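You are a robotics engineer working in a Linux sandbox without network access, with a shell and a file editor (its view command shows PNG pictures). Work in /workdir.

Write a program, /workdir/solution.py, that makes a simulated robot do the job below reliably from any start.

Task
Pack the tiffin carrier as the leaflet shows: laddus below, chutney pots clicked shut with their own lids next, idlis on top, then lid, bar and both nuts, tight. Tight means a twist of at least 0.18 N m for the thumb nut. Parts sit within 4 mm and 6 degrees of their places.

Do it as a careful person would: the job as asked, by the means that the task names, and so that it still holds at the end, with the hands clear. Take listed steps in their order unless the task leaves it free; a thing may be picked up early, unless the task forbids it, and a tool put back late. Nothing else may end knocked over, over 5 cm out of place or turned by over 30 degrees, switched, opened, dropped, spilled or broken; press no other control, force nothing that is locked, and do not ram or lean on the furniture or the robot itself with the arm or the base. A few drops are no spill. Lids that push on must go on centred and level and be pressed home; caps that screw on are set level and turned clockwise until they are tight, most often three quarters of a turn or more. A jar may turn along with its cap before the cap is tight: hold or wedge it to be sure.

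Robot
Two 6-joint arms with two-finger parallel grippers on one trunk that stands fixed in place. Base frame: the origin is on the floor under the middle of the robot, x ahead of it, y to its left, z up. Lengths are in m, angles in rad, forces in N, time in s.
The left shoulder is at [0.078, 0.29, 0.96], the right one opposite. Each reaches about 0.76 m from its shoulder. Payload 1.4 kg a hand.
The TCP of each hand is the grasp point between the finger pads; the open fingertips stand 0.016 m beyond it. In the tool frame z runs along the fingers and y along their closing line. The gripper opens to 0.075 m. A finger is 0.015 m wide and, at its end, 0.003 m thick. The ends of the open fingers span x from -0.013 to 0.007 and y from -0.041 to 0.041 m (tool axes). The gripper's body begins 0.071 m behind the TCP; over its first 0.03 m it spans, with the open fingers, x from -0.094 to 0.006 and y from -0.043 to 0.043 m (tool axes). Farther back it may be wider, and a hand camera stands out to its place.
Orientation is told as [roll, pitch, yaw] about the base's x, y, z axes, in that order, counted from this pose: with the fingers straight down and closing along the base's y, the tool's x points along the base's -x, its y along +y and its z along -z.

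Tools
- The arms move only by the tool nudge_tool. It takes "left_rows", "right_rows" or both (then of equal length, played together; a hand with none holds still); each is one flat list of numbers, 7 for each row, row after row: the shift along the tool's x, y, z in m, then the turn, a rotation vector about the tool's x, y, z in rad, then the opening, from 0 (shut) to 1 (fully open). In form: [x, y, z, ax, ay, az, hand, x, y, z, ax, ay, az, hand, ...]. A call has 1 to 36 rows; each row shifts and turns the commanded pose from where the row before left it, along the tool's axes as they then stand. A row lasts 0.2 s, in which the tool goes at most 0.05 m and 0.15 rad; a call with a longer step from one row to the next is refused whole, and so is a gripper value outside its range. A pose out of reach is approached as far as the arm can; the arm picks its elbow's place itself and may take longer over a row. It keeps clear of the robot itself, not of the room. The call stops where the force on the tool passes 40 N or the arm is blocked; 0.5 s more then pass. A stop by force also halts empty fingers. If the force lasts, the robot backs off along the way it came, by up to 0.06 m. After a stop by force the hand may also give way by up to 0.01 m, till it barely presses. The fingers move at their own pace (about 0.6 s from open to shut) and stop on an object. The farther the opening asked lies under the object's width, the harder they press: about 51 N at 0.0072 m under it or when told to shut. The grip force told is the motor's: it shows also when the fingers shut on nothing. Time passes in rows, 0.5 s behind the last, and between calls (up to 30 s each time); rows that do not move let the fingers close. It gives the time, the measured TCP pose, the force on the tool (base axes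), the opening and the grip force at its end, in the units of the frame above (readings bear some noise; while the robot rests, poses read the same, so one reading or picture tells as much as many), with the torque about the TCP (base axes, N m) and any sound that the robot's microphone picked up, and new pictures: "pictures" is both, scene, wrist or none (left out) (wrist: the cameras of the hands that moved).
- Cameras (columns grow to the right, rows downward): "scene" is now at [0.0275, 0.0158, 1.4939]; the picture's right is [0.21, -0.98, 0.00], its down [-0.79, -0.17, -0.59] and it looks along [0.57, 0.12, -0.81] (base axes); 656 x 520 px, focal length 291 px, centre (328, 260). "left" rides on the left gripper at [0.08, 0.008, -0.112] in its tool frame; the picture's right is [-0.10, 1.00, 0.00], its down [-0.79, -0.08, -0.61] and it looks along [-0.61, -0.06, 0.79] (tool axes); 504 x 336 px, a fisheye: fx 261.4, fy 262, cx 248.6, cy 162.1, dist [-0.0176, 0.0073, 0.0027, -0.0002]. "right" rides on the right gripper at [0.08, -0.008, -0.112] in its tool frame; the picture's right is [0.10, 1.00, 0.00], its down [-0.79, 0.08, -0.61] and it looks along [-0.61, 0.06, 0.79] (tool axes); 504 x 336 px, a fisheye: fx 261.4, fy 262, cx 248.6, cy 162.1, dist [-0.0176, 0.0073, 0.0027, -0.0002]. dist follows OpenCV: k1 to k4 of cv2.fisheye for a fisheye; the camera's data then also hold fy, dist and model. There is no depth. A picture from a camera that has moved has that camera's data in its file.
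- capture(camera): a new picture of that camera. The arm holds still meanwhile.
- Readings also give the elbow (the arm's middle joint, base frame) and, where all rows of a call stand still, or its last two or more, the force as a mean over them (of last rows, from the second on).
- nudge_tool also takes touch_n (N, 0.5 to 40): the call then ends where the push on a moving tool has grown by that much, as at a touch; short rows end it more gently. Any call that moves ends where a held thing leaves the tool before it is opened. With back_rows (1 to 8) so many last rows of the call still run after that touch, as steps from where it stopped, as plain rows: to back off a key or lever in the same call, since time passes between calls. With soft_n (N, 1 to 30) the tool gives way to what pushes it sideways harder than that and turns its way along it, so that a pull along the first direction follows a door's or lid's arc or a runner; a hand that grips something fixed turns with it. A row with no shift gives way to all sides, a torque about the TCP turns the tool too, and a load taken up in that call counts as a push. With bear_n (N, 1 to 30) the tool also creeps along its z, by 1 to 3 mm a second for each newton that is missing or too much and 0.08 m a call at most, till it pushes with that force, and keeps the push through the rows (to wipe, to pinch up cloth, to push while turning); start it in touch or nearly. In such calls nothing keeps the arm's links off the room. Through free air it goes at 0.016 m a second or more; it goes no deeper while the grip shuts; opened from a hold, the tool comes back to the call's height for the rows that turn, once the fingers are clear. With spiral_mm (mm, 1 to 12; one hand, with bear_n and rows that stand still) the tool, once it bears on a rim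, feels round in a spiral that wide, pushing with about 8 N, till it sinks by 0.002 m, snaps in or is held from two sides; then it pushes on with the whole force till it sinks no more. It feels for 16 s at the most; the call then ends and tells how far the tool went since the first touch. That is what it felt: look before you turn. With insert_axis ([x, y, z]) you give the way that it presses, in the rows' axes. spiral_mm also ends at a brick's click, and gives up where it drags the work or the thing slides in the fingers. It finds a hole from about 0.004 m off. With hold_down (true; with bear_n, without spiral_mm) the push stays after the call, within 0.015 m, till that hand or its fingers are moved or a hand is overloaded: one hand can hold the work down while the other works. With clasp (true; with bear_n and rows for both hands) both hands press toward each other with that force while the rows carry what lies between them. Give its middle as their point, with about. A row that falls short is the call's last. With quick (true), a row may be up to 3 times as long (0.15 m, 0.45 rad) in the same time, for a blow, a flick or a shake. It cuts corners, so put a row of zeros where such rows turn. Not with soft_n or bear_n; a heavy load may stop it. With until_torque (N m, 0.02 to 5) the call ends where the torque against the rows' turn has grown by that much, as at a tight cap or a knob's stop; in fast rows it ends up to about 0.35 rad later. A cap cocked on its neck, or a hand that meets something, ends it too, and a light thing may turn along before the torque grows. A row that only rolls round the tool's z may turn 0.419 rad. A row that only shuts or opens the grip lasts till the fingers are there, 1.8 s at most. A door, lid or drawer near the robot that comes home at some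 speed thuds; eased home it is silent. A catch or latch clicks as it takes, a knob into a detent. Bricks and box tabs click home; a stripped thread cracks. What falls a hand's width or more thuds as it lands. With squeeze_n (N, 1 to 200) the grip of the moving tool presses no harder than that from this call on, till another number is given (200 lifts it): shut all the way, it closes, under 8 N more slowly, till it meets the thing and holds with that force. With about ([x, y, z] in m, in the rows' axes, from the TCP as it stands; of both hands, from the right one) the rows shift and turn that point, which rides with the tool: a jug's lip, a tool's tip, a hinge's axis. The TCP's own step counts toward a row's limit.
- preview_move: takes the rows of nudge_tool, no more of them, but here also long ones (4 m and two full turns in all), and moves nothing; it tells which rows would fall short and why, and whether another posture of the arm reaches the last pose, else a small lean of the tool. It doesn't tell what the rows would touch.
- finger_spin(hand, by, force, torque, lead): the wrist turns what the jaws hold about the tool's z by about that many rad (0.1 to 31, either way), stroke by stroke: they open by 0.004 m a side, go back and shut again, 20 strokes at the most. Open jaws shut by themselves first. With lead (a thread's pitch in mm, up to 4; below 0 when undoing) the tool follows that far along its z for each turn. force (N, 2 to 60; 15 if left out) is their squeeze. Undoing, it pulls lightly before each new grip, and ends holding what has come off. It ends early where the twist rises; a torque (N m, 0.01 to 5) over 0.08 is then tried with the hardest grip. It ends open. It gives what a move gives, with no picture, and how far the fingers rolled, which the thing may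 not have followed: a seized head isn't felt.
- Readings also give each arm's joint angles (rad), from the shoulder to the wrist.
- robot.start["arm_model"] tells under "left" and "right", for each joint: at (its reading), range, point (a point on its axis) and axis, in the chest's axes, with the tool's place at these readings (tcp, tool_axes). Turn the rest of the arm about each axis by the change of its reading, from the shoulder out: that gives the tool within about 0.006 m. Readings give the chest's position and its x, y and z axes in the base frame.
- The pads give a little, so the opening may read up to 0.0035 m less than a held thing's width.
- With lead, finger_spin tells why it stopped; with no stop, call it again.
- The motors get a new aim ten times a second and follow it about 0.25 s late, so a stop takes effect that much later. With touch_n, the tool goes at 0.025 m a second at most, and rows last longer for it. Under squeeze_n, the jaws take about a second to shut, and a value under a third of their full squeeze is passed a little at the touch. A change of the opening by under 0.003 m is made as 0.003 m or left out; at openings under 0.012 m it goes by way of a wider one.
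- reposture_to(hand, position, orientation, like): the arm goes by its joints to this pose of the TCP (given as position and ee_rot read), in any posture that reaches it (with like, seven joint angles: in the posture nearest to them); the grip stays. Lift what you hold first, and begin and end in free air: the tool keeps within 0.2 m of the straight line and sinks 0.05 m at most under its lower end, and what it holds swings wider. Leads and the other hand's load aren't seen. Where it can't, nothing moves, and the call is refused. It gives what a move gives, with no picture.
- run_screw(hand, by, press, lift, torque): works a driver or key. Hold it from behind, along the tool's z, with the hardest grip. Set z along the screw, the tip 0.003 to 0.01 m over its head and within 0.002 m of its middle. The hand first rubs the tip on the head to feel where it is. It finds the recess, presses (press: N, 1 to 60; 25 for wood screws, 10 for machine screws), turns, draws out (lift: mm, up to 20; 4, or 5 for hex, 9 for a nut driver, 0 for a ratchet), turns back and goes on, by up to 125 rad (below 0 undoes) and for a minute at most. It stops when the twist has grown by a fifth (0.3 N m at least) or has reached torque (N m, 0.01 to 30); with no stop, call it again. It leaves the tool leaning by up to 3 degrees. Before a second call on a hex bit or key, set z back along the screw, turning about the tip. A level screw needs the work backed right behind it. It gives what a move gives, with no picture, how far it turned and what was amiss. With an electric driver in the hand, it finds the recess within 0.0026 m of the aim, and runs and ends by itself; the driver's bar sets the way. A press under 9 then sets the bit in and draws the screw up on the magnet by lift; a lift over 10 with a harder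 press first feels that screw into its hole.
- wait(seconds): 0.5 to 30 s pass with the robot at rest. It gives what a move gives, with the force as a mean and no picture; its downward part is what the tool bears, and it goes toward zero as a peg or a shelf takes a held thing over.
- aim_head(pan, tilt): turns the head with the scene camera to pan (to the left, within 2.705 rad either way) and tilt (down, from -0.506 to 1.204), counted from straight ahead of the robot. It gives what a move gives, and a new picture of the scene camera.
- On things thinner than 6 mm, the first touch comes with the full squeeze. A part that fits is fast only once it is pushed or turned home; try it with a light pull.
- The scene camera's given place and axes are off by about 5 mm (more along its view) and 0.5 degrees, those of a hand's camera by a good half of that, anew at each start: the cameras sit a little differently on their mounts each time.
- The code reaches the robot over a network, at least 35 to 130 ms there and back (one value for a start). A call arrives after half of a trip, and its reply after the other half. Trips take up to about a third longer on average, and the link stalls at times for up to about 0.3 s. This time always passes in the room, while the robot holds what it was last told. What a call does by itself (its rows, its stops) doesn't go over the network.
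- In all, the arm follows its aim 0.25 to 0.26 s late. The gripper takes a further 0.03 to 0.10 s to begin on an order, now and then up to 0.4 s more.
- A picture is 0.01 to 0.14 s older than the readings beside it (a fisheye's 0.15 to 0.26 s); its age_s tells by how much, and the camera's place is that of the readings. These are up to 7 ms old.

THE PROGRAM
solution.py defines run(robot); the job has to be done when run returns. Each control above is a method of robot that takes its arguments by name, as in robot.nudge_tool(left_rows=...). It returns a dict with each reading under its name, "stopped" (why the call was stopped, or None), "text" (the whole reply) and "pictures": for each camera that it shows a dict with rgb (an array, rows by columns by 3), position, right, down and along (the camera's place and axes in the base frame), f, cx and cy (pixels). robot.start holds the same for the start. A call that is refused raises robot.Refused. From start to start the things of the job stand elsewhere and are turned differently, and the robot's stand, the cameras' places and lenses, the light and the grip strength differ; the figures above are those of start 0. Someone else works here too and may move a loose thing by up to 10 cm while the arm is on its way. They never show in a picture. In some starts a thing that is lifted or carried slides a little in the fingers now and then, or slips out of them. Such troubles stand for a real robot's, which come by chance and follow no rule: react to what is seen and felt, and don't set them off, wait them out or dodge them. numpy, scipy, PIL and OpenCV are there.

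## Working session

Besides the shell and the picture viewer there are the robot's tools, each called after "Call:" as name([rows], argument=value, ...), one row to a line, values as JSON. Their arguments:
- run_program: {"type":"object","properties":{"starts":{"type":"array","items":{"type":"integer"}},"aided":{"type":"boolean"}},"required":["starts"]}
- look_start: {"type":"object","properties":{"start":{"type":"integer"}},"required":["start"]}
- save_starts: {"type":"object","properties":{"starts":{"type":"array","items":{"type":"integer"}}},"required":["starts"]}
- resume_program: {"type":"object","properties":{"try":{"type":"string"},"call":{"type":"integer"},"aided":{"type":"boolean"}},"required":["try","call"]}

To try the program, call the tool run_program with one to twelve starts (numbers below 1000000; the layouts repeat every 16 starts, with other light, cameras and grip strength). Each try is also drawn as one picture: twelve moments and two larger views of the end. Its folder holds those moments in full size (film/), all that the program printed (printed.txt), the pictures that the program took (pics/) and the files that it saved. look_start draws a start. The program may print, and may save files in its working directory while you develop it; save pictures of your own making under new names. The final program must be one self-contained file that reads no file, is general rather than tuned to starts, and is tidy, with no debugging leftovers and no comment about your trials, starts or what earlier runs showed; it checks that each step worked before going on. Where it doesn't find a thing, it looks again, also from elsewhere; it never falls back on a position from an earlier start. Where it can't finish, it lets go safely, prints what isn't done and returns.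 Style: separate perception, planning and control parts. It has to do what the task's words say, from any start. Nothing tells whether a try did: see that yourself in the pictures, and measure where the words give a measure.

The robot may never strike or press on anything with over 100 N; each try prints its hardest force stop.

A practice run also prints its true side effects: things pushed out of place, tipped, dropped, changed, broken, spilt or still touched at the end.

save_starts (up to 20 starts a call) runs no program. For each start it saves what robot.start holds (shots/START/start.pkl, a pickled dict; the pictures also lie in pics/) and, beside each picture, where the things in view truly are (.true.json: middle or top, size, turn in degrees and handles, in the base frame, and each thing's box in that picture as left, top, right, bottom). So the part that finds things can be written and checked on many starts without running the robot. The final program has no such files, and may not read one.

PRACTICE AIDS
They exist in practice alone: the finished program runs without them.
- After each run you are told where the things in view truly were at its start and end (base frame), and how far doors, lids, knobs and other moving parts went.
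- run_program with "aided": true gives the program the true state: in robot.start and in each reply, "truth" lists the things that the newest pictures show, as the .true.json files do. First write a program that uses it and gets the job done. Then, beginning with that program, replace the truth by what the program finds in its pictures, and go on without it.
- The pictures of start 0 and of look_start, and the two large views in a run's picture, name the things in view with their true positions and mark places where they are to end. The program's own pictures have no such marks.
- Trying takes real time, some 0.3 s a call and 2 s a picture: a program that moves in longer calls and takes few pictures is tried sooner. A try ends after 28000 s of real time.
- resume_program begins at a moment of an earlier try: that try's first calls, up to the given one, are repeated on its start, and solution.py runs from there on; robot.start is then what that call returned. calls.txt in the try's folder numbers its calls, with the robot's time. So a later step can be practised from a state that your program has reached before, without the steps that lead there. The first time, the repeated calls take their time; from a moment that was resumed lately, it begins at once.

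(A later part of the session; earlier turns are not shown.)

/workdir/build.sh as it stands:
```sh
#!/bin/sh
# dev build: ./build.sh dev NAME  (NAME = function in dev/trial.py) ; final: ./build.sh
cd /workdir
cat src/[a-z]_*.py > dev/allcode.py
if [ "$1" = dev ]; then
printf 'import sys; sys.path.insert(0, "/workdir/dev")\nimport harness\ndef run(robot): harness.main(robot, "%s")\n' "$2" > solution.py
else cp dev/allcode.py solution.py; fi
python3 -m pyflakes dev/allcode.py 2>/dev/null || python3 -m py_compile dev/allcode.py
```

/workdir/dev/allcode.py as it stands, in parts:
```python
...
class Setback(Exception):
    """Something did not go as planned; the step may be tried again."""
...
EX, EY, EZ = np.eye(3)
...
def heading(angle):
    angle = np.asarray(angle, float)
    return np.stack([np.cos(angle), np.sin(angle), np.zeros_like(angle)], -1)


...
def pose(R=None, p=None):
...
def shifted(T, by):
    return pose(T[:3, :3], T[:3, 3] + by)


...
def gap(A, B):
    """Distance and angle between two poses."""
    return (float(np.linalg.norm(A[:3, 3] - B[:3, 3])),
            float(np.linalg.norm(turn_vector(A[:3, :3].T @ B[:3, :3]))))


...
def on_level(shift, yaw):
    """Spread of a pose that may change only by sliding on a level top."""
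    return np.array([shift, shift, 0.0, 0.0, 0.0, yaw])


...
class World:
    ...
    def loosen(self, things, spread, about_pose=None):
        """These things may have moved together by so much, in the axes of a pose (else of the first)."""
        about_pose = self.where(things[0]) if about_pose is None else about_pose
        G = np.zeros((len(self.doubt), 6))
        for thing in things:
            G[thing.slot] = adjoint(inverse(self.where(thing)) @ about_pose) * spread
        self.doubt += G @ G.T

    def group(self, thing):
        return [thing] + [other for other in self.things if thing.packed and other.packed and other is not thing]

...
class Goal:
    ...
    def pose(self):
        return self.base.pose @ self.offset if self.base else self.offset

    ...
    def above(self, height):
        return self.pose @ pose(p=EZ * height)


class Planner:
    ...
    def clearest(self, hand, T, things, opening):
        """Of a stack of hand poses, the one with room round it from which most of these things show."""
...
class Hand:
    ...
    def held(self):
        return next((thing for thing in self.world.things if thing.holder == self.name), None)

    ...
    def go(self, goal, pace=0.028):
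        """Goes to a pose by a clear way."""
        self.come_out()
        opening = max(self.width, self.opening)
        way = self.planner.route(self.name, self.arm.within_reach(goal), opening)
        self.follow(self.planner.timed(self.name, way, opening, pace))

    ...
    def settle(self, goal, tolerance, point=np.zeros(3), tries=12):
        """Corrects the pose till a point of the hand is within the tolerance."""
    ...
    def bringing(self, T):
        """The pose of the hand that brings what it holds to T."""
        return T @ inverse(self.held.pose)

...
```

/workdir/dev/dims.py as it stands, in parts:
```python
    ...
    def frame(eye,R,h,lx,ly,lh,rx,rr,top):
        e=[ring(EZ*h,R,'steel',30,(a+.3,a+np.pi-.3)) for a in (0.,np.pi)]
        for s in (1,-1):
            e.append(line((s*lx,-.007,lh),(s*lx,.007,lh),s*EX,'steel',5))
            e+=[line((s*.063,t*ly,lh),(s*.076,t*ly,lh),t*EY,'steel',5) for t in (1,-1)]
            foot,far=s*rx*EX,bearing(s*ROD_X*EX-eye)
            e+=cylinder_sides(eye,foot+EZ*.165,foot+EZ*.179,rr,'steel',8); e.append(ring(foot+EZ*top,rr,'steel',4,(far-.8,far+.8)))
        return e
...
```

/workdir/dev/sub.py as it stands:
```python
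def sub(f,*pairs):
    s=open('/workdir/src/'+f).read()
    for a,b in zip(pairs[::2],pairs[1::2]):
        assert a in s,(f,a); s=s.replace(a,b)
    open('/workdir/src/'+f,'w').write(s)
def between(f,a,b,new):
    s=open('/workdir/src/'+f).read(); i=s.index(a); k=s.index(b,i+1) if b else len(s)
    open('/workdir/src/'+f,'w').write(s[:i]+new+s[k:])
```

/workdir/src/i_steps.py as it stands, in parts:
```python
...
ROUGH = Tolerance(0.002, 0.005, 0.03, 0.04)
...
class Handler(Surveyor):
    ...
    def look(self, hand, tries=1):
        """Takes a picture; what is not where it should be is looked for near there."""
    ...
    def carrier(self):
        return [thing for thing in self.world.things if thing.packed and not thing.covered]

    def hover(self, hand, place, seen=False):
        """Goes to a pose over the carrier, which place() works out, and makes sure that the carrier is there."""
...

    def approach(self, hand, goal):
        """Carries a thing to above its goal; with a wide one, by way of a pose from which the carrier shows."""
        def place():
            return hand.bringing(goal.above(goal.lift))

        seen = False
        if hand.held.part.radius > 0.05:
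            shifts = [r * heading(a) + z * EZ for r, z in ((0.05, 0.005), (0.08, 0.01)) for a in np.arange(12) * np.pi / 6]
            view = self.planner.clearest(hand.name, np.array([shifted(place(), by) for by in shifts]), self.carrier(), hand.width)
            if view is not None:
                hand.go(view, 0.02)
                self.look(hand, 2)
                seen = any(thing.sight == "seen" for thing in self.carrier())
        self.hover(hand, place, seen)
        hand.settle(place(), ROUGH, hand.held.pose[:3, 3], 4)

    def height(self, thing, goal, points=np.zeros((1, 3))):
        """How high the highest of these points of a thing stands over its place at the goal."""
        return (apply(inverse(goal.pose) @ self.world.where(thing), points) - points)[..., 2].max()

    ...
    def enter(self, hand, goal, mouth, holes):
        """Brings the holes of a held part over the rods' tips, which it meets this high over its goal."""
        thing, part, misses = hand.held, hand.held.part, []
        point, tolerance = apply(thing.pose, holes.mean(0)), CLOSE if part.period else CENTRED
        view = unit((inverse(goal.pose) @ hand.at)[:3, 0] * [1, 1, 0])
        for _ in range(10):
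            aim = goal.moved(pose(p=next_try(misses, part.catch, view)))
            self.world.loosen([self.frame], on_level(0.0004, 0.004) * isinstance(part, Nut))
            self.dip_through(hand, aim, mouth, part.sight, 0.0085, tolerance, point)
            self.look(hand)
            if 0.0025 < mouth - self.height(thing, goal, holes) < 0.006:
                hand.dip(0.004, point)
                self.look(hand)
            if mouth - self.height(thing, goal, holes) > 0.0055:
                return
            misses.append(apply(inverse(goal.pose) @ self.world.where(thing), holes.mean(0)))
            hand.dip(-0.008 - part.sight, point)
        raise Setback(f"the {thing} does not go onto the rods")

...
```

```bash
cd /workdir; awk '/STEP 15/{f=1} /STEP 16/{exit} f' runs/024_start12/log.txt | grep -v -E "pulse |settle|  move" | cut -c1-150 | head -48; cat dev/ov.py | head -20
```

```text
[383] STEP 15 the top tin
[386] look l cam 1.9mm 0.19deg tra:100 fra:87(2.3,0.1) redC:100(2.3,0.6) greC:100(2.4,0.3) div:88 pot:55(2.4,0.4)
[393] look l cam 0.8mm 0.12deg fra:84(2.1,1.2) div:81 pot:75(2.1,1.2)
[396] look l cam 0.5mm 0.02deg tra:100 fra:82(1.1,0.1) redC:100(1.1,0.5) greC:100(1.1,0.2) div:86(0.8,1.0) pot:75(1.0,0.2)
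[398] look l cam 0.5mm 0.19deg tra:100 fra:69(2.2,0.7) idl:100 idl:94 redC:74(1.8,0.8) greC:79(2.7,0.8) div:84(0.3,0.2) pot:75(2.6,1.0)
[400] look l cam 0.3mm 0.03deg tra:100 div:85(0.2,0.1) pot:96
[402] look l cam 0.2mm 0.02deg tra:100 div:85(0.2,0.0) pot:93
[403]   DIP divided tin [-1.3 -0.3 -5.2] frame unseen 1.00
[404] look l cam 0.0mm 0.03deg tra:97 div:83(0.2,0.1)
[406] look l cam 0.1mm 0.04deg tra:93 div:80(0.2,0.1)
[409] look l cam 0.6mm 0.06deg tra:100 div:84(0.1,0.1) pot:89
[413] look l cam 0.3mm 0.05deg tra:100 div:80(0.1,0.0) pot:86
[415] look l cam 0.1mm 0.03deg tra:100 div:84(0.2,0.1) pot:96
[416]   DIP divided tin [-0.3  0.2 -5.3] frame unseen 0.91
[417] look l cam 0.0mm 0.02deg tra:94 div:87(0.4,0.2)
[419] look l cam 0.0mm 0.03deg tra:94 div:87(0.2,0.1)
[422] look l cam 0.5mm 0.08deg tra:100 div:82(0.4,0.2) pot:90
[425] look l cam 0.2mm 0.02deg tra:100 div:81(0.1,0.1) pot:89
[427] look l cam 0.1mm 0.02deg tra:100 div:83(0.1,0.1) pot:93
[428]   DIP divided tin [ 2.5  0.4 -1.7] frame unseen 0.91
[429] look l cam 0.1mm 0.01deg tra:94 div:84(0.4,0.4) pot:85
[432] look l cam 0.4mm 0.06deg tra:100 div:83(0.3,0.3) pot:88
[436] look l cam 0.4mm 0.04deg tra:100 div:84(0.1,0.1) pot:93
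[437]   DIP divided tin [-2.4 -0.3  0.4] frame unseen 1.00
[438] look l cam 0.1mm 0.02deg tra:100 div:88(0.6,0.4)
[441] look l cam 0.1mm 0.06deg tra:100 div:85(0.4,0.3)
[447] look l cam 0.5mm 0.05deg tra:100 div:85(0.1,0.1) pot:85
[448]   DIP divided tin [-1.3  0.3 -3.1] frame unseen 1.00
[449] look l cam 0.1mm 0.03deg tra:97 div:80(0.5,0.2) pot:85
[451] look l cam 0.2mm 0.01deg tra:97 div:80(0.1,0.2) pot:69
[454] look l cam 0.2mm 0.03deg tra:100 div:84(0.1,0.1) pot:89
[456] look l cam 0.2mm 0.02deg tra:100 div:82(0.0,0.0) pot:86
[457]   DIP divided tin [ 4.  -0.1 -0.2] frame unseen 1.00
[458] look l cam 0.1mm 0.04deg tra:97 div:85(0.4,0.3) pot:85
[461] look l cam 0.1mm 0.08deg tra:100 div:81(0.3,0.2)
[472] look l cam 0.2mm 0.04deg tra:100 div:82(0.2,0.1)
[473]   DIP divided tin [-4.3 -0.8  0.2] frame unseen 1.00
[474] look l cam 0.0mm 0.02deg tra:100 div:84(0.8,0.5)
[477] look l cam 0.2mm 0.04deg tra:97 div:85(0.6,0.4) pot:88
[481] look l cam 0.1mm 0.00deg tra:97 div:83(0.2,0.1) pot:93
[482]   DIP divided tin [-0.2  0.2 -7.8] frame unseen 1.00
[483] look l cam 0.0mm 0.01deg tra:93 div:84(0.1,0.1)
[485] look l cam 0.4mm 0.07deg tra:93 fra:90 div:88(0.3,0.2)
[488]   LEAVE divided tin [-0.3 -0.5 -1.1 -2.3  3.9  0.1]
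[492] look l cam 0.9mm 0.09deg tra:100 fra:82 idl:100 bar:79 div:89(1.2,0.4)
[492]   APPROVE divided tin [ 0.1  0.6 -0.3 -5.6  2.9 -3.3] 0.89
[492] CHECKPOINT 15
[492] TRUE frame [361.  58.] -41.0| tin(1,-1,z9,y0) tin(0,0,z54,y1) tin(-1,-1,z99,y0) laddu(-21,-23,z14,t1) laddu(-22,23,z14,t3) laddu(23,22,z14,t3) l
# usage: ov.py scale cols run:call ...   overlay of the belief after the look
exec(open('/workdir/dev/lib.py').read())
ims=[]
for spec in sys.argv[3:]:
    run,*ns=spec.split(':'); ns=list(map(int,ns)); S=snaps(run,ns)
    for n in ns:
        cam,shot,w=S[n]; p=w.develop(cam,shot); w.observe(p,2); im=overlay(w,p,2)
        im=cv2.resize(im,(int(504*float(sys.argv[1])),int(336*float(sys.argv[1]))),interpolation=cv2.INTER_AREA); cv2.putText(im,'%s %d'%(run,n),(5,18),0,.55,(0,255,255),2); ims.append(im)
tile(ims,int(sys.argv[2]))
```

```bash
cd /workdir; export OMP_NUM_THREADS=1; python3 dev/ov.py 1 3 024_start22:585:593:595:597:599:690
```

```text
(no output)
```

View /workdir/dev/v.png

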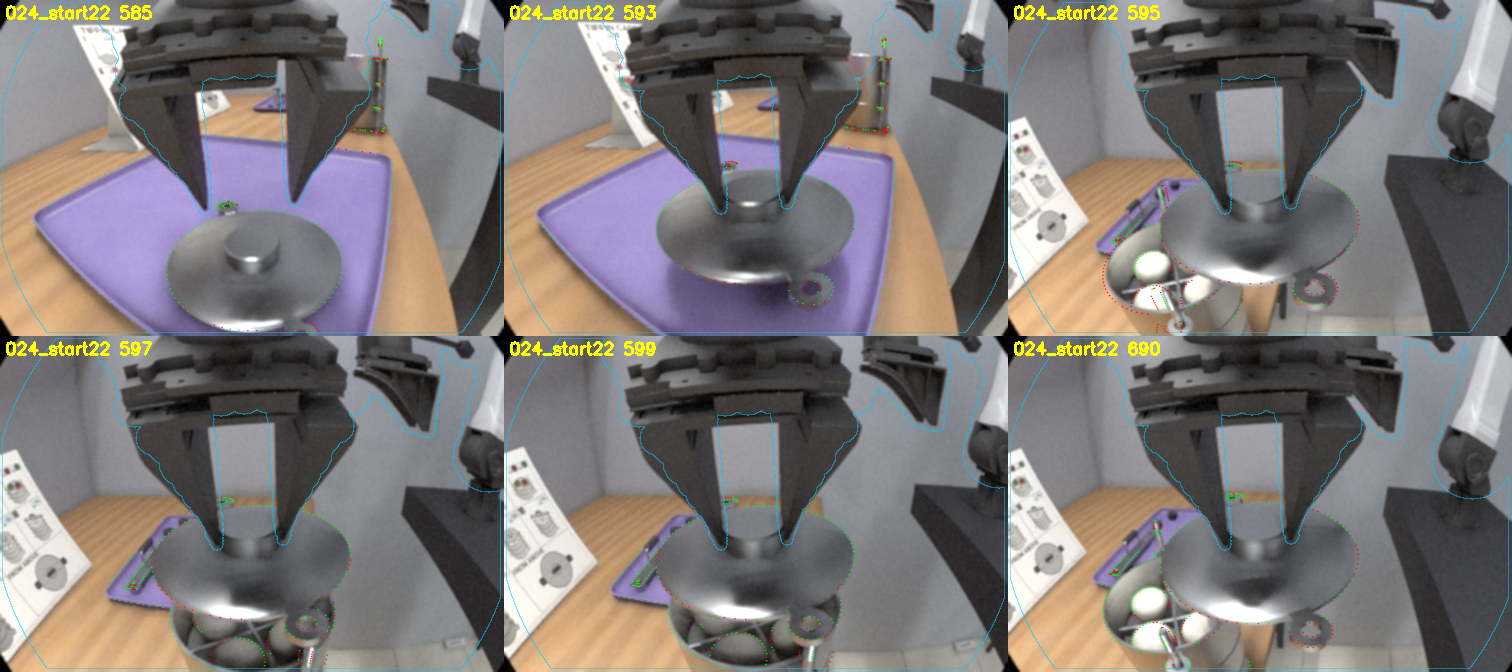

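```bash
cd /workdir; cat > /tmp/e3.py <<'E'
import sys; sys.path.insert(0,'/workdir/dev')
from sub import *
between('i_steps.py','''    def approach(self, hand, goal):''','''    def height(self''','''    def peek(self, hand, T):
        """Looks past a wide load at the carrier from beside a pose, till a view changes little; tells if it showed."""
        shifts = [r * heading(a) + z * EZ for r, z in ((0.05, 0.005), (0.08, 0.01)) for a in np.arange(12) * np.pi / 6]
        views, seen = np.array([shifted(T, by) for by in shifts]), False
        for _ in range(3):
            view, before = self.planner.clearest(hand.name, views, self.carrier(), hand.width), self.frame.pose
            if view is None:
                break
            hand.go(view, 0.02)
            self.world.loosen(self.world.group(self.frame), on_level(0.001, 0.01))
            self.look(hand, 3)
            seen |= any(thing.sight == "seen" for thing in self.carrier())
            distance, angle = gap(before, self.frame.pose)
            if distance < 0.0025 and angle < 0.012:
                break
            views = views[np.linalg.norm(views[:, :3, 3] - view[:3, 3], axis=1) > 0.045]
        return seen

    def approach(self, hand, goal):
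        """Carries a thing to above its goal."""
        def place():
            return hand.bringing(goal.above(goal.lift))

        self.hover(hand, place, hand.held.part.radius > 0.05 and self.peek(hand, place()))
        hand.settle(place(), ROUGH, hand.held.pose[:3, 3], 4)

''')
sub('i_steps.py','''        for _ in range(10):
            aim = goal.moved''','''        for _ in range(4 if part.period else 10):
            aim = goal.moved''',
'''        raise Setback(f"the {thing} does not go onto the rods")''','''        self.world.loosen(self.world.group(self.frame), on_level(0.002, 0.03))
        raise Setback(f"the {thing} does not go onto the rods")''')
E
python3 /tmp/e3.py; ./build.sh dev steps; cat solution.py; df -h /workdir | tail -1; du -sh runs
```

```text
import sys; sys.path.insert(0, "/workdir/dev")
import harness
def run(robot): harness.main(robot, "steps")
/dev/vda        252G   12G   70G  14% /
8.3G	runs
```

Call:
run_program(starts=[17,18,19,20,21,23,24,32], aided=true)

```text
start 17: the program ran to its end; ended at 664 s after 309 calls; force stops 0; side effects: none; picture: runs/027_start17/film.png
truly, at the start (base frame, m): tiffin frame middle [0.384, 0.082, 0.831], turned -9.0 degrees; divided tin middle [0.347, 0.379, 0.768], turned -43.0 degrees; pot tin middle [0.481, 0.54, 0.768], turned -33.0 degrees; divided tin middle [0.498, 0.397, 0.768], turned -41.0 degrees; tiffin lid middle [0.33, 0.522, 0.753], turned -35.0 degrees; laddu middle [0.273, -0.068, 0.763], turned -89.0 degrees; idli middle [0.346, -0.067, 0.755], turned -89.0 degrees; laddu middle [0.275, -0.14, 0.763], turned -89.0 degrees; idli middle [0.348, -0.139, 0.755], turned -89.0 degrees; laddu middle [0.276, -0.212, 0.763], turned -89.0 degrees;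 idli middle [0.349, -0.211, 0.755], turned -89.0 degrees; laddu middle [0.277, -0.284, 0.763], turned -89.0 degrees; idli middle [0.35, -0.283, 0.755], turned -89.0 degrees; chutney pot middle [0.419, -0.065, 0.757], turned -89.0 degrees; chutney pot middle [0.423, -0.281, 0.757], turned -89.0 degrees; carrying bar middle [0.493, -0.122, 0.772], turned -89.0 degrees
truly, at the end (base frame, m): tiffin frame middle [0.274, 0.068, 0.831], turned -30.0 degrees; divided tin middle [0.347, 0.379, 0.768], turned -43.0 degrees; pot tin middle [0.481, 0.54, 0.768], turned -33.0 degrees; divided tin middle [0.275, 0.069, 0.773], turned -30.0 degrees; tiffin lid middle [0.33, 0.522, 0.753], turned -35.0 degrees; laddu middle [0.273, -0.068, 0.763], turned 170.0 degrees; idli middle [0.346, -0.067, 0.755], turned -89.0 degrees; laddu middle [0.305, 0.073, 0.772], turned 76.0 degrees; idli middle [0.348, -0.139, 0.755], turned -89.0 degrees; laddu middle [0.275, 0.106, 0.772], turned 176.0 degrees; idli middle [0.349, -0.211, 0.755], turned -89.0 degrees; laddu middle [0.278, -0.284, 0.763], turned -89.0 degrees; idli middle [0.35, -0.283, 0.755], turned -89.0 degrees; chutney pot middle [0.419, -0.065, 0.757], turned -89.0 degrees; chutney pot middle [0.423, -0.281, 0.757], turned -89.0 degrees; carrying bar middle [0.493, -0.122, 0.772], turned -89.0 degrees
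[120] the right hand was stopped: stopped in row 12 (right hand): the held thing left the tool; the commanded pose is now the measured one
[167] the laddu does not get to its place
[178] the laddu does not get to its place
[209] the laddu does not get to its place
[219] the laddu does not get to its place
[251] the laddu does not get to its place
[262] the laddu does not get to its place
[295] the laddu does not get to its place
GAVE UP at laddu 2
frame [274.  68.] -30.0| tin(0,1,z9,y0) laddu(24,20,z11,t12) laddu(-18,33,z6,t80)
calls 309 clock 664.3 real 685 cpu 63

start 18: the program ran to its end; ended at 2017 s after 906 calls; force stops 0; side effects: none; picture: runs/027_start18/film.png
truly, at the start (base frame, m): tiffin frame middle [0.47, 0.076, 0.831], turned 45.0 degrees; divided tin middle [0.424, 0.318, 0.768], turned -50.0 degrees; pot tin middle [0.576, 0.462, 0.768], turned -40.0 degrees; divided tin middle [0.576, 0.318, 0.768], turned -48.0 degrees; tiffin lid middle [0.424, 0.462, 0.753], turned -42.0 degrees; laddu middle [0.382, -0.149, 0.763], turned -81.0 degrees; idli middle [0.454, -0.137, 0.755], turned -81.0 degrees; laddu middle [0.393, -0.22, 0.763], turned -81.0 degrees; idli middle [0.482, -0.22, 0.755], turned -85.0 degrees; laddu middle [0.405, -0.291, 0.763], turned -81.0 degrees; idli middle [0.477, -0.28, 0.755], turned -81.0 degrees; laddu middle [0.417, -0.362, 0.763], turned -81.0 degrees; idli middle [0.489, -0.351, 0.755], turned -81.0 degrees; chutney pot middle [0.526, -0.126, 0.757], turned -81.0 degrees; chutney pot middle [0.561, -0.339, 0.757], turned -81.0 degrees; carrying bar middle [0.607, -0.171, 0.772], turned -81.0 degrees
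truly, at the end (base frame, m): tiffin frame middle [0.364, -0.018, 0.831], turned -51.0 degrees; divided tin middle [0.365, -0.019, 0.773], turned -51.0 degrees; pot tin middle [0.364, -0.018, 0.818], turned -51.0 degrees; divided tin middle [0.365, -0.018, 0.863], turned -51.0 degrees; tiffin lid middle [0.364, -0.018, 0.893], turned -51.0 degrees; carrying bar middle [0.364, -0.019, 0.919], turned -51.0 degrees; thumb nut middle [0.408, -0.071, 0.916], turned -66.0 degrees; thumb nut middle [0.32, 0.036, 0.916], turned -10.0 degrees; purple parts tray middle [0.508, -0.238, 0.748], turned -81.0 degrees
[93] the left hand finds no clear way
[288] the red pot does not go all the way down
ALL DONE
frame [364. -18.] -51.0| tin(1,0,z9,y0) tin(0,0,z54,y0) tin(1,1,z99,y0) lid(0,0,z144,y0) bar(1,-1,z151,y0) nut(69,1,z167,y-15) nut(-70,-0,z167,y41)
calls 906 clock 2017.2 real 2723 cpu 136

start 19: the program ran to its end; ended at 2108 s after 1043 calls; force stops 0; side effects: none; picture: runs/027_start19/film.png
truly, at the start (base frame, m): tiffin frame middle [0.578, -0.034, 0.831], turned 155.0 degrees; divided tin middle [0.449, 0.213, 0.768], turned -51.0 degrees; pot tin middle [0.605, 0.353, 0.768], turned -41.0 degrees; divided tin middle [0.601, 0.209, 0.768], turned -49.0 degrees; tiffin lid middle [0.453, 0.357, 0.753], turned -43.0 degrees; laddu middle [0.369, -0.208, 0.763], turned -89.0 degrees; idli middle [0.442, -0.207, 0.755], turned -89.0 degrees; laddu middle [0.37, -0.28, 0.763], turned -89.0 degrees; idli middle [0.436, -0.27, 0.755], turned 38.0 degrees; laddu middle [0.372, -0.352, 0.763], turned -89.0 degrees; idli middle [0.445, -0.351, 0.755], turned -89.0 degrees; laddu middle [0.373, -0.424, 0.763], turned -89.0 degrees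; idli middle [0.446, -0.423, 0.755], turned -89.0 degrees; chutney pot middle [0.515, -0.206, 0.757], turned -89.0 degrees; chutney pot middle [0.519, -0.422, 0.757], turned -89.0 degrees; carrying bar middle [0.589, -0.262, 0.772], turned -89.0 degrees
truly, at the end (base frame, m): tiffin frame middle [0.366, -0.053, 0.831], turned 127.0 degrees; divided tin middle [0.366, -0.053, 0.773], turned -53.0 degrees; pot tin middle [0.367, -0.053, 0.818], turned -54.0 degrees; divided tin middle [0.367, -0.053, 0.863], turned -53.0 degrees; tiffin lid middle [0.367, -0.053, 0.893], turned -53.0 degrees; carrying bar middle [0.367, -0.053, 0.919], turned -53.0 degrees; thumb nut middle [0.325, 0.002, 0.916], turned 11.0 degrees; thumb nut middle [0.408, -0.109, 0.916], turned -101.0 degrees; purple parts tray middle [0.481, -0.314, 0.748], turned -89.0 degrees
[411] the divided tin does not go onto the rods
ALL DONE
frame [366. -53.] 127.0| tin(0,-0,z9,y0) tin(-1,-1,z54,y-1) tin(-1,-1,z99,y0) lid(-1,-1,z144,y0) bar(-1,-1,z151,y0) nut(69,-0,z167,y64) nut(-70,0,z167,y-48)
calls 1043 clock 2108.0 real 2949 cpu 153

start 20: the program ran to its end; ended at 2208 s after 1098 calls; force stops 0; side effects: none; picture: runs/027_start20/film.png
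truly, at the start (base frame, m): tiffin frame middle [0.505, 0.0, 0.831], turned -128.0 degrees; divided tin middle [0.451, 0.237, 0.768], turned -42.0 degrees; pot tin middle [0.582, 0.4, 0.768], turned -32.0 degrees; divided tin middle [0.602, 0.258, 0.768], turned -40.0 degrees; tiffin lid middle [0.431, 0.379, 0.753], turned -34.0 degrees; laddu middle [0.395, -0.169, 0.763], turned -96.0 degrees; idli middle [0.467, -0.177, 0.755], turned -96.0 degrees; laddu middle [0.388, -0.241, 0.763], turned -96.0 degrees; idli middle [0.445, -0.248, 0.755], turned 40.0 degrees; laddu middle [0.381, -0.313, 0.763], turned -96.0 degrees; idli middle [0.453, -0.32, 0.755], turned -96.0 degrees; laddu middle [0.373, -0.384, 0.763], turned -96.0 degrees; idli middle [0.446, -0.392, 0.755], turned -96.0 degrees; chutney pot middle [0.54, -0.184, 0.757], turned -96.0 degrees; chutney pot middle [0.519, -0.399, 0.757], turned -96.0 degrees; carrying bar middle [0.607, -0.249, 0.772], turned -96.0 degrees
truly, at the end (base frame, m): tiffin frame middle [0.373, -0.04, 0.831], turned -53.0 degrees; divided tin middle [0.374, -0.04, 0.773], turned -53.0 degrees; pot tin middle [0.374, -0.039, 0.818], turned -53.0 degrees; divided tin middle [0.374, -0.039, 0.863], turned -53.0 degrees; tiffin lid middle [0.374, -0.039, 0.893], turned -53.0 degrees; carrying bar middle [0.373, -0.039, 0.919], turned -54.0 degrees; thumb nut middle [0.332, 0.016, 0.916], turned 13.0 degrees; thumb nut middle [0.414, -0.095, 0.916], turned 121.0 degrees; purple parts tray middle [0.494, -0.288, 0.748], turned -96.0 degrees
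[427] the divided tin does not go onto the rods
[454] the idli has been moved
ALL DONE
frame [373. -40.] -53.0| tin(1,1,z9,y0) tin(-0,1,z54,y0) tin(-0,1,z99,y0) lid(-0,1,z144,y0) bar(-1,1,z151,y-1) nut(-69,1,z167,y66) nut(69,-0,z167,y-6)
calls 1098 clock 2208.1 real 3115 cpu 160

start 21: the program ran to its end; ended at 1996 s after 930 calls; force stops 0; side effects: none; picture: runs/027_start21/film.png
truly, at the start (base frame, m): tiffin frame middle [0.497, 0.016, 0.831], turned 149.0 degrees; divided tin middle [0.414, 0.25, 0.768], turned -54.0 degrees; pot tin middle [0.576, 0.382, 0.768], turned -44.0 degrees; divided tin middle [0.565, 0.239, 0.768], turned -52.0 degrees; tiffin lid middle [0.424, 0.393, 0.753], turned -46.0 degrees; laddu middle [0.375, -0.194, 0.763], turned -80.0 degrees; idli middle [0.447, -0.182, 0.755], turned -80.0 degrees; laddu middle [0.388, -0.265, 0.763], turned -80.0 degrees; idli middle [0.463, -0.24, 0.755], turned 15.0 degrees; laddu middle [0.4, -0.336, 0.763], turned -80.0 degrees; idli middle [0.457, -0.317, 0.755], turned 105.0 degrees; laddu middle [0.412, -0.407, 0.763], turned -80.0 degrees; idli middle [0.484, -0.395, 0.755], turned -80.0 degrees; chutney pot middle [0.519, -0.17, 0.757], turned -80.0 degrees; chutney pot middle [0.556, -0.382, 0.757], turned -80.0 degrees; carrying bar middle [0.601, -0.214, 0.772], turned -80.0 degrees
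truly, at the end (base frame, m): tiffin frame middle [0.363, -0.055, 0.831], turned 126.0 degrees; divided tin middle [0.364, -0.055, 0.773], turned -54.0 degrees; pot tin middle [0.364, -0.055, 0.818], turned -54.0 degrees; divided tin middle [0.364, -0.054, 0.863], turned -54.0 degrees; tiffin lid middle [0.364, -0.055, 0.893], turned -54.0 degrees; carrying bar middle [0.364, -0.055, 0.919], turned -55.0 degrees; thumb nut middle [0.323, 0.001, 0.916], turned 18.0 degrees; thumb nut middle [0.403, -0.111, 0.916], turned -112.0 degrees; purple parts tray middle [0.502, -0.282, 0.748], turned -80.0 degrees
ALL DONE
frame [363. -55.] 126.0| tin(-1,-1,z9,y0) tin(-1,-1,z54,y0) tin(0,-1,z99,y0) lid(-1,-1,z144,y0) bar(-1,-1,z151,y-1) nut(69,-1,z167,y72) nut(-69,1,z167,y-58)
calls 930 clock 1996.2 real 2768 cpu 137

start 23: the program ran to its end; ended at 3103 s after 1586 calls; force stops 0; side effects: none; picture: runs/027_start23/film.png
truly, at the start (base frame, m): tiffin frame middle [0.482, 0.057, 0.831], turned -87.0 degrees; divided tin middle [0.434, 0.372, 0.768], turned -58.0 degrees; pot tin middle [0.604, 0.494, 0.768], turned -48.0 degrees; divided tin middle [0.585, 0.352, 0.768], turned -56.0 degrees; tiffin lid middle [0.454, 0.515, 0.753], turned -50.0 degrees; laddu middle [0.39, -0.106, 0.763], turned -93.0 degrees; idli middle [0.463, -0.109, 0.755], turned -93.0 degrees; laddu middle [0.387, -0.178, 0.763], turned -93.0 degrees; idli middle [0.459, -0.181, 0.755], turned -93.0 degrees; laddu middle [0.383, -0.25, 0.763], turned -93.0 degrees; idli middle [0.457, -0.271, 0.755], turned 85.0 degrees; laddu middle [0.38, -0.322, 0.763], turned -93.0 degrees; idli middle [0.453, -0.325, 0.755], turned -93.0 degrees; chutney pot middle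 [0.536, -0.113, 0.757], turned -93.0 degrees; chutney pot middle [0.526, -0.328, 0.757], turned -93.0 degrees; carrying bar middle [0.606, -0.174, 0.772], turned -93.0 degrees
truly, at the end (base frame, m): tiffin frame middle [0.368, 0.035, 0.831], turned -45.0 degrees; divided tin middle [0.368, 0.035, 0.773], turned -46.0 degrees; pot tin middle [0.368, 0.036, 0.818], turned -45.0 degrees; divided tin middle [0.369, 0.036, 0.863], turned -45.0 degrees; tiffin lid middle [0.368, 0.036, 0.893], turned -46.0 degrees; carrying bar middle [0.368, 0.036, 0.919], turned -46.0 degrees; thumb nut middle [0.416, -0.014, 0.916], turned 179.0 degrees; thumb nut middle [0.319, 0.084, 0.916], turned -21.0 degrees; purple parts tray middle [0.495, -0.219, 0.748], turned -93.0 degrees; purple parts tray middle [0.519, 0.433, 0.748], turned -98.0 degrees
[158] the frame does not stay where it is put
[255] the frame does not stay where it is put
[327] the left hand was stopped: stopped in row 7 (left hand): the held thing left the tool; the commanded pose is now the measured one
[421] the frame does not stay where it is put
[524] the frame does not stay where it is put
[629] the frame does not stay where it is put
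ALL DONE
frame [368.  35.] -45.0| tin(0,0,z9,y-1) tin(-1,1,z54,y0) tin(0,1,z99,y0) lid(-1,1,z144,y-1) bar(-1,1,z151,y-1) nut(69,-1,z167,y44) nut(-69,0,z167,y24)
calls 1586 clock 3102.8 real 3764 cpu 192

start 24: the program ran to its end; ended at 2013 s after 966 calls; force stops 0; side effects: none; picture: runs/027_start24/film.png
truly, at the start (base frame, m): tiffin frame middle [0.57, 0.011, 0.831], turned -111.0 degrees; divided tin middle [0.441, 0.267, 0.768], turned -52.0 degrees; pot tin middle [0.597, 0.406, 0.768], turned -42.0 degrees; divided tin middle [0.593, 0.262, 0.768], turned -50.0 degrees; tiffin lid middle [0.445, 0.411, 0.753], turned -44.0 degrees; laddu middle [0.41, -0.155, 0.763], turned -95.0 degrees; idli middle [0.482, -0.161, 0.755], turned -95.0 degrees; laddu middle [0.404, -0.227, 0.763], turned -95.0 degrees; idli middle [0.476, -0.233, 0.755], turned -95.0 degrees; laddu middle [0.398, -0.298, 0.763], turned -95.0 degrees; idli middle [0.47, -0.305, 0.755], turned -95.0 degrees; laddu middle [0.391, -0.37, 0.763], turned -95.0 degrees; idli middle [0.464, -0.376, 0.755], turned -95.0 degrees; chutney pot middle [0.555, -0.167, 0.757], turned -95.0 degrees; chutney pot middle [0.537, -0.382, 0.757], turned -95.0 degrees; carrying bar middle [0.623, -0.231, 0.772], turned -95.0 degrees
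truly, at the end (base frame, m): tiffin frame middle [0.371, -0.023, 0.831], turned -49.0 degrees; divided tin middle [0.371, -0.023, 0.773], turned -50.0 degrees; pot tin middle [0.372, -0.023, 0.818], turned -50.0 degrees; divided tin middle [0.371, -0.022, 0.863], turned -49.0 degrees; tiffin lid middle [0.372, -0.022, 0.893], turned -49.0 degrees; carrying bar middle [0.372, -0.023, 0.919], turned -49.0 degrees; thumb nut middle [0.326, 0.029, 0.916], turned 12.0 degrees; thumb nut middle [0.417, -0.075, 0.916], turned 156.0 degrees; purple parts tray middle [0.51, -0.272, 0.748], turned -95.0 degrees
ALL DONE
frame [371. -23.] -49.0| tin(0,-0,z9,y-1) tin(1,1,z54,y-1) tin(-1,1,z99,y0) lid(-0,1,z144,y0) bar(1,1,z151,y0) nut(-69,0,z167,y61) nut(69,1,z167,y25)
calls 966 clock 2012.8 real 2808 cpu 140

start 32: the program ran to its end; ended at 2124 s after 1023 calls; force stops 0; side effects: none; picture: runs/027_start32/film.png
truly, at the start (base frame, m): tiffin frame middle [0.545, 0.167, 0.831], turned -90.0 degrees; divided tin middle [0.475, 0.415, 0.768], turned -49.0 degrees; pot tin middle [0.625, 0.561, 0.768], turned -39.0 degrees; divided tin middle [0.627, 0.417, 0.768], turned -47.0 degrees; tiffin lid middle [0.473, 0.559, 0.753], turned -41.0 degrees; laddu middle [0.437, -0.033, 0.763], turned -95.0 degrees; idli middle [0.51, -0.04, 0.755], turned -95.0 degrees; laddu middle [0.431, -0.105, 0.763], turned -95.0 degrees; idli middle [0.503, -0.111, 0.755], turned -95.0 degrees; laddu middle [0.424, -0.176, 0.763], turned -95.0 degrees; idli middle [0.497, -0.183, 0.755], turned -95.0 degrees; laddu middle [0.418, -0.248, 0.763], turned -95.0 degrees; idli middle [0.49, -0.255, 0.755], turned -95.0 degrees; chutney pot middle [0.583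, -0.046, 0.757], turned -95.0 degrees; chutney pot middle [0.563, -0.261, 0.757], turned -95.0 degrees; carrying bar middle [0.65, -0.11, 0.772], turned -95.0 degrees
truly, at the end (base frame, m): tiffin frame middle [0.413, 0.111, 0.831], turned -42.0 degrees; divided tin middle [0.413, 0.111, 0.773], turned -43.0 degrees; pot tin middle [0.412, 0.111, 0.818], turned -41.0 degrees; divided tin middle [0.413, 0.111, 0.863], turned -42.0 degrees; tiffin lid middle [0.413, 0.112, 0.893], turned -137.0 degrees; carrying bar middle [0.412, 0.112, 0.919], turned -42.0 degrees; thumb nut middle [0.464, 0.065, 0.916], turned -162.0 degrees; thumb nut middle [0.361, 0.157, 0.916], turned -70.0 degrees; purple parts tray middle [0.537, -0.15, 0.748], turned -95.0 degrees
[333] the red pot lid is not to be seen
[577] the bar does not go onto the rods
ALL DONE
frame [413. 111.] -42.0| tin(-0,0,z9,y-1) tin(-1,-1,z54,y1) tin(-0,0,z99,y0) lid(-1,1,z144,y85) bar(-1,0,z151,y0) nut(69,-0,z167,y60) nut(-69,-1,z167,y-28)
calls 1023 clock 2124.1 real 2778 cpu 128
```

```bash
cd /workdir; awk '/STEP 6/{f=1} f' runs/027_start17/log.txt | grep -v -E "pulse " | cut -c1-190 | head -90
```

```text
[110] STEP 6 laddu 1
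[111]   move l 26 [140. 480. 989.] err [ 0.  -0.2 -0.7] 0.3deg dq [ 3.  2.  2. -1.  4.  3.] bend 1.65 F [0.6, -0.4, -0.2] w 12.1
[112]   move r 15 [ 276. -212.  811.] err [-0.2 -1.2  0.1] 0.4deg dq [-0. -4.  5. -2.  6.  2.] bend 2.17 F [-2.0, -0.2, -1.2] w 48.1
[113] look r cam 1.2mm 0.20deg tra:89 fra:100 lad:100 idl:96 idl:70 idl:97 redC:100 greC:100 red:82 bar:84 lad:97 lad:100 lad:100 div:83
[113]   settle True 0 pulses [ 0.1  0.   0.   3.3  4.5 -0. ] -> [ 0.1  0.   0.   3.3  4.5 -0. ]
[114]   move r 7 [ 276. -211.  776.] err [-0.1 -0.7 -0.3] 0.3deg dq [ 0. -1.  4. -5.  4.  2.] bend 2.22 F [-1.4, -0.4, -1.2] w 48.1
[114]   settle True 0 pulses [ 0.4 -0.1 -0.6 -0.   2.1 -0.6] -> [ 0.4 -0.1 -0.6 -0.   2.1 -0.6]
[115] look r cam 0.5mm 0.19deg tra:100 fra:100 lad:97 idl:95 idl:88 idl:67 redC:77 greC:100 red:87 lad:97 lad:88 lad:100 div:77
[117]   move r 7 [ 278. -212.  813.] err [ 1.3 -0.2  1.5] 0.1deg dq [-3. -2. -6.  6. -0. -2.] bend 2.16 F [-0.6, 0.8, 0.6] w 32.9
[118] look r cam 0.6mm 0.11deg tra:93 fra:100 lad:100 idl:93 idl:97 redC:100 greC:100 red:73 bar:92 nut:61 lad:95(0.6,0.2) lad:100 lad:100 div:83
[120]    >> nudge_tool stopped in row 12 (right hand): the held thing left the tool; the commanded pose is now the measured one ['stopped in row 12 (right hand): the held thing left the tool
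[120] the right hand was stopped: stopped in row 12 (right hand): the held thing left the tool; the commanded pose is now the measured one
[123]   LOCATE laddu
[124]   move r 22 [252.  18. 866.] err [ 0.1 -1.1 -1.4] 0.5deg dq [-3.  6. -3.  5. -4. -4.] bend 1.50 F [0.2, 0.3, -0.1] w 12.1
[125] look r cam 1.5mm 0.23deg tra:100 fra:86 idl:97 redC:100 gre:100 bar:98 lad:73(9.1,0.0) div:89(1.0,0.5)
[126]   move r 18 [ 276. -140.  809.] err [-0.7 -0.4 -1.4] 0.4deg dq [-3.  2.  5. -7. -6. -6.] bend 1.95 F [0.0, -0.4, -0.5] w 48.1
[127] look r cam 0.7mm 0.17deg tra:98 fra:92 lad:100 idl:80 idl:93 idl:85 idl:97 redC:100 red:89 lad:100 lad:100 div:91
[127]   settle True 0 pulses [ 0.6  0.4  0.  -5.7 -4.4 -3.6] -> [ 0.6  0.4  0.  -5.7 -4.4 -3.6]
[128]   move r 7 [ 277. -139.  778.] err [0.7 0.7 1.7] 0.3deg dq [ 0. -5. -3.  4.  0.  3.] bend 1.99 F [-1.0, 0.2, -0.3] w 48.1
[134]   settle True 6 pulses [-0.7 -0.7 -2.7 -1.9  2.5  2.9] -> [-0.3 -0.3  0.3  3.  -1.  -2. ]
[135] look r cam 0.5mm 0.06deg tra:98 fra:100 lad:100 idl:69 idl:90 idl:97 redC:57 red:79 nut:64 lad:100 lad:97 div:79
[137]   move r 7 [ 276. -141.  807.] err [-1.1 -1.  -2.4] 0.4deg dq [-1.  7.  3. -4. -0. -1.] bend 1.95 F [-0.2, -0.7, -1.8] w 32.9
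[138] look r cam 0.2mm 0.08deg tra:97 fra:100 lad:100 idl:67 idl:100 idl:81 idl:97 redC:100 greC!23 red:95 nut:86 lad:100(0.5,0.2) lad:100 div:97
[140]   move r 50 [308.  74. 838.] err [-1.4 -0.   0.3] 0.3deg dq [ 1. -1. -1.  5. -4. -3.] bend 1.09 F [0.3, -1.0, -1.0] w 32.9
[141] look r cam 0.1mm 0.08deg tra:100 tra:100 fra:80 lad:97 idl:100 idl:100 lad!30 lad:95(0.2,0.0) div:89 div:91
[141]   settle True 0 pulses [ 1.1  0.5 -0.3  1.5 -2.6 -2.8] -> [ 1.1  0.5 -0.3  1.5 -2.6 -2.8]
[142]   move r 10 [310.  75. 791.] err [ 0.7 -0.3 -1.7] 0.2deg dq [-1.  4. -1. -3.  1.  3.] bend 1.15 F [-0.1, 1.4, -1.0] w 32.9
[143] look r cam 0.4mm 0.08deg tra:100 fra:86 lad:100 idl:97 div:70
[143]   settle True 0 pulses [-0.3  0.   0.5  0.4  0.3  1.2] -> [-0.3  0.   0.5  0.4  0.3  1.2]
[144]   move r 3 [309.  75. 785.] err [ 0.1 -0.4 -0.3] 0.1deg dq [-0. -2.  4. -4.  1.  0.] bend 1.16 F [-1.2, -1.4, -1.1] w 32.9
[144]   settle True 0 pulses [-0.1  0.4  0.3 -0.7  1.   0.7] -> [-0.1  0.4  0.3 -0.7  1.   0.7]
[144]   LEAVE laddu [-0.2  0.4  0.7 -1.   0.8 -0.7]
[147]   move r 11 [310.  76. 839.] err [0.3 0.8 1.3] 0.1deg dq [  1.   4. -13.  11.   1.   0.] bend 1.07 F [2.3, 3.6, 1.0] w 38.0
[148] look r cam 0.5mm 0.10deg tra:100 tra:100 fra:63 lad:100 idl:92 idl:97 lad!23 lad:100(4.1,0.1) div:87 div:97
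[148]   APPROVE laddu [ 0.1  4.5  0.4 -0.   0.  -0. ] 1.00
[148] CHECKPOINT 6
[148] TRUE frame [274.  67.] -30.0| tin(-1,2,z9,y0) laddu(23,19,z10,t16) laddu(-20,29,z5,t99)
[148] STEP 7 laddu 2
[149]   move r 24 [280. -75. 808.] err [ 0.1 -0.7 -0.6] 0.4deg dq [ 1.  4. -4.  5.  6. -3.] bend 1.87 F [1.3, -0.2, -0.8] w 47.9
[150] look r cam 1.1mm 0.11deg tra:100 fra:100 lad:94 idl:90 gre:97 div:81
[150]   settle True 0 pulses [-0.7  1.1  0.   5.   1.1 -2.4] -> [-0.7  1.1  0.   5.   1.1 -2.4]
[151]   move r 7 [281. -74. 776.] err [1.5 0.5 0.9] 0.6deg dq [-1. -5.  3. -8.  2.  5.] bend 1.91 F [-0.4, 0.3, -0.6] w 47.9
[152]   settle True 1 pulses [-1.3 -0.6 -2.1 -4.3  6.2  5.3] -> [-0.3 -0.8 -1.  -6.   1.1  2.6]
[153] look r cam 0.3mm 0.06deg tra:100 fra:97 lad:84 idl:100 idl:83 gre:100 div!31
[155]   move r 7 [279. -74. 808.] err [-0.8 -1.1 -0.3] 0.0deg dq [-1. -4.  7. -3.  0. -1.] bend 1.88 F [-1.1, 0.1, -0.7] w 32.8
[156] look r cam 0.3mm 0.07deg tra:100 lad:95(0.4,0.1) idl:87 gre:100 div:68 div:70
[157]   move r 21 [273.  95. 838.] err [1.3 1.1 1.4] 0.3deg dq [-0.  1. -7.  3.  2. -1.] bend 1.31 F [0.9, 2.1, -0.9] w 32.8
[158] look r cam 1.6mm 0.11deg tra:94 lad:71(0.6,0.1) lad:54(5.1,0.0) lad:81 div:90
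[160]   settle True 2 pulses [-3.  -0.9 -1.4  0.6  5.4  0.5] -> [-0.2 -0.7 -0.1  2.2 -1.5  0.6]
[161]   move r 10 [274. 104. 809.] err [ 2.9  9.3 16.7] 2.6deg dq [  2. -31. -11.  -4. -12.   7.] bend 1.37 F [-1.0, -2.5, 5.9] w 32.8
[162] look r cam 0.9mm 0.14deg tra:100 lad!25 lad:66 div:63 div:80
[164]   settle False 2 pulses [ -3.2 -10.8 -18.9 -43.9  14.    2.6] -> [ -3.2 -10.6 -19.  -44.6  15.5  -1.6]
[165]   move r 8 [275. 104. 807.] err [ 3.3  9.  22. ] 2.7deg dq [ -2. -42. -16.  13. -18.   3.] bend 1.37 F [-3.1, -5.2, 7.8] w 32.8
[167]   settle False 2 pulses [ -3.3 -10.2 -22.8 -45.   10.5  -2.4] -> [ -2.4 -10.9 -23.5 -47.4  11.4  -7. ]
[167] the laddu does not get to its place
[168]   move r 7 [273. 104. 838.] err [-0.5 -0.3 -0.1] 0.3deg dq [ 0.  2. -3.  5. -1.  2.] bend 1.33 F [0.7, 0.4, -1.2] w 32.9
[169]   move r 5 [270.  93. 836.] err [-1.6 -0.6 -0.5] 0.4deg dq [ 2.  1.  0.  4. -1.  2.] bend 1.33 F [-1.1, -1.6, -0.9] w 32.9
[170] look r cam 0.6mm 0.09deg tra:94 lad!0(0.1,0.0) lad:81 div:97
[171]   settle True 1 pulses [ 1.7  1.7  1.2  5.7 -4.5 -0.3] -> [-0.7  0.2 -2.7 -2.2  8.2  1.8]
[172]   move r 10 [272. 104. 806.] err [ 1.   8.6 14.2] 2.5deg dq [ -0. -27.  -6.  -8. -24.   8.] bend 1.37 F [-2.8, -3.6, 3.7] w 32.9
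[173] look r cam 1.1mm 0.04deg tra:93 lad!31 lad:62 div:63 div:74
[175]   settle False 2 pulses [  0.3 -10.5 -16.4 -45.   -0.3  -0.2] -> [ -1.  -10.3 -16.6 -47.8   4.   -5.9]
[176]   move r 8 [272. 104. 803.] err [ 0.7  8.8 17.6] 2.6deg dq [  1. -35.  -8.   2. -22.   3.] bend 1.38 F [-2.1, -2.9, 5.8] w 32.9
[178]   settle False 2 pulses [ -0.6 -10.  -18.3 -44.2   4.6  -6.4] -> [ -0.9  -9.9 -18.7 -47.1   5.5 -12.7]
[178] the laddu does not get to its place
[179]   move r 8 [272. 104. 835.] err [-0.3 -0.2 -0.2] 0.2deg dq [-0.  1. -1.  2. -1.  1.] bend 1.33 F [1.1, 1.1, -0.1] w 32.9
[180]   move r 24 [280. -72. 810.] err [0.6 0.7 0.3] 0.1deg dq [ 0.  1. -3.  1. -1. -0.] bend 1.87 F [1.0, 0.6, -0.7] w 32.9
[181] look r cam 0.4mm 0.07deg tra:100 idl:93 gre:100 div:68 div:58
[182]   move r 6 [280. -72. 783.] err [0.2 0.6 0.9] 0.5deg dq [ 2. -7.  6. -8.  1.  2.] bend 1.91 F [-2.4, -1.6, 0.4] w 32.9
[183] look r cam 0.8mm 0.07deg tra:100 idl:100 idl:87 gre:100 div:81 div:61
[183]   settle True 0 pulses [-0.8 -0.2 -2.  -4.   7.8  1.4] -> [-0.8 -0.2 -2.  -4.   7.8  1.4]
[184]   move r 4 [280. -72. 772.] err [1.1 0.3 0.1] 0.3deg dq [-1. -2.  2. -7.  0.  1.] bend 1.91 F [2.8, 0.6, -0.9] w 32.9
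[187]   move r 10 [282. -71. 831.] err [1.5 0.9 1.6] 0.8deg dq [-0. -9.  4. -9.  1. -0.] bend 1.84 F [-1.6, -1.3, 0.2] w 38.0
[187]   LOCATE laddu
[188]   move r 19 [256. -54. 855.] err [-0.6  0.8  0. ] 0.4deg dq [ 1. -5.  5. -7. -4.  2.] bend 1.64 F [-0.5, -0.9, -1.1] w 38.0
[189] look r cam 0.8mm 0.23deg tra:93 fra:81 lad:100(2.5,0.0) idl:93 idl:100 idl:96 idl:92 redC:100 greC:98 red:95 gre:100 bar:94 nut:93 nut:91 div:75
[190]   move r 20 [280. -73. 809.] err [0.5 0.6 0.4] 0.3deg dq [ 0. -0. -1. -2. -0.  7.] bend 1.87 F [-0.7, 1.0, 0.9] w 48.1
[191] look r cam 0.4mm 0.07deg tra:100 fra:97 lad:100 idl:83 gre:100 div:62 div:76
[191]   settle True 0 pulses [-0.  -0.4  0.  -3.9 -0.9  2.6] -> [-0.  -0.4  0.  -3.9 -0.9  2.6]
[192]   move r 7 [279. -76. 773.] err [-0.7 -1.7 -1.7] 0.3deg dq [-1.  1.  7. -7.  4.  3.] bend 1.91 F [0.0, 0.3, -1.1] w 48.1
[195]   settle True 3 pulses [0.7 1.6 0.7 4.2 0.6 3.3] -> [-0.1 -0.3  0.1 -1.1  7.   0.2]
[196] look r cam 0.8mm 0.05deg tra:100 fra:97 lad:81 idl:95 idl:90 gre:100 div!26 div:55
[198]   move r 7 [280. -75. 810.] err [ 0.3 -0.6  0.5] 0.2deg dq [-2.  0. -3.  6.  0.  0.] bend 1.87 F [1.2, 0.3, -1.0] w 32.9
[199] look r cam 0.2mm 0.03deg tra:100 lad:100(0.6,0.2) idl:87 gre:98 div:69
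[200]   move r 19 [271.  91. 833.] err [-1.  -1.8 -1.8] 0.4deg dq [ 0.  2.  4.  2.  1. -2.] bend 1.32 F [-0.1, -1.2, -1.7] w 32.9
[201] look r cam 0.7mm 0.05deg tra:97 lad:90(0.4,0.0) lad:69 div:97
[202]   settle True 1 pulses [ 0.6  2.1  1.5  8.2 -3.3 -0.6] -> [-1.2 -0.6 -1.   0.   2.3  0.2]
[203]   move r 10 [273. 101. 809.] err [ 1.6  7.4 18.1] 2.1deg dq [ -2. -30. -20.  19. -23.  10.] bend 1.35 F [-1.5, -1.8, 6.0] w 32.9
[204] look r cam 0.4mm 0.14deg tra:100 lad!29 lad:66 div:64 div:82
[206]   settle False 2 pulses [ -0.1  -9.2 -20.2 -38.5  -5.    2.6] -> [  0.2  -9.3 -20.2 -39.2  -2.6  -2.7]
```

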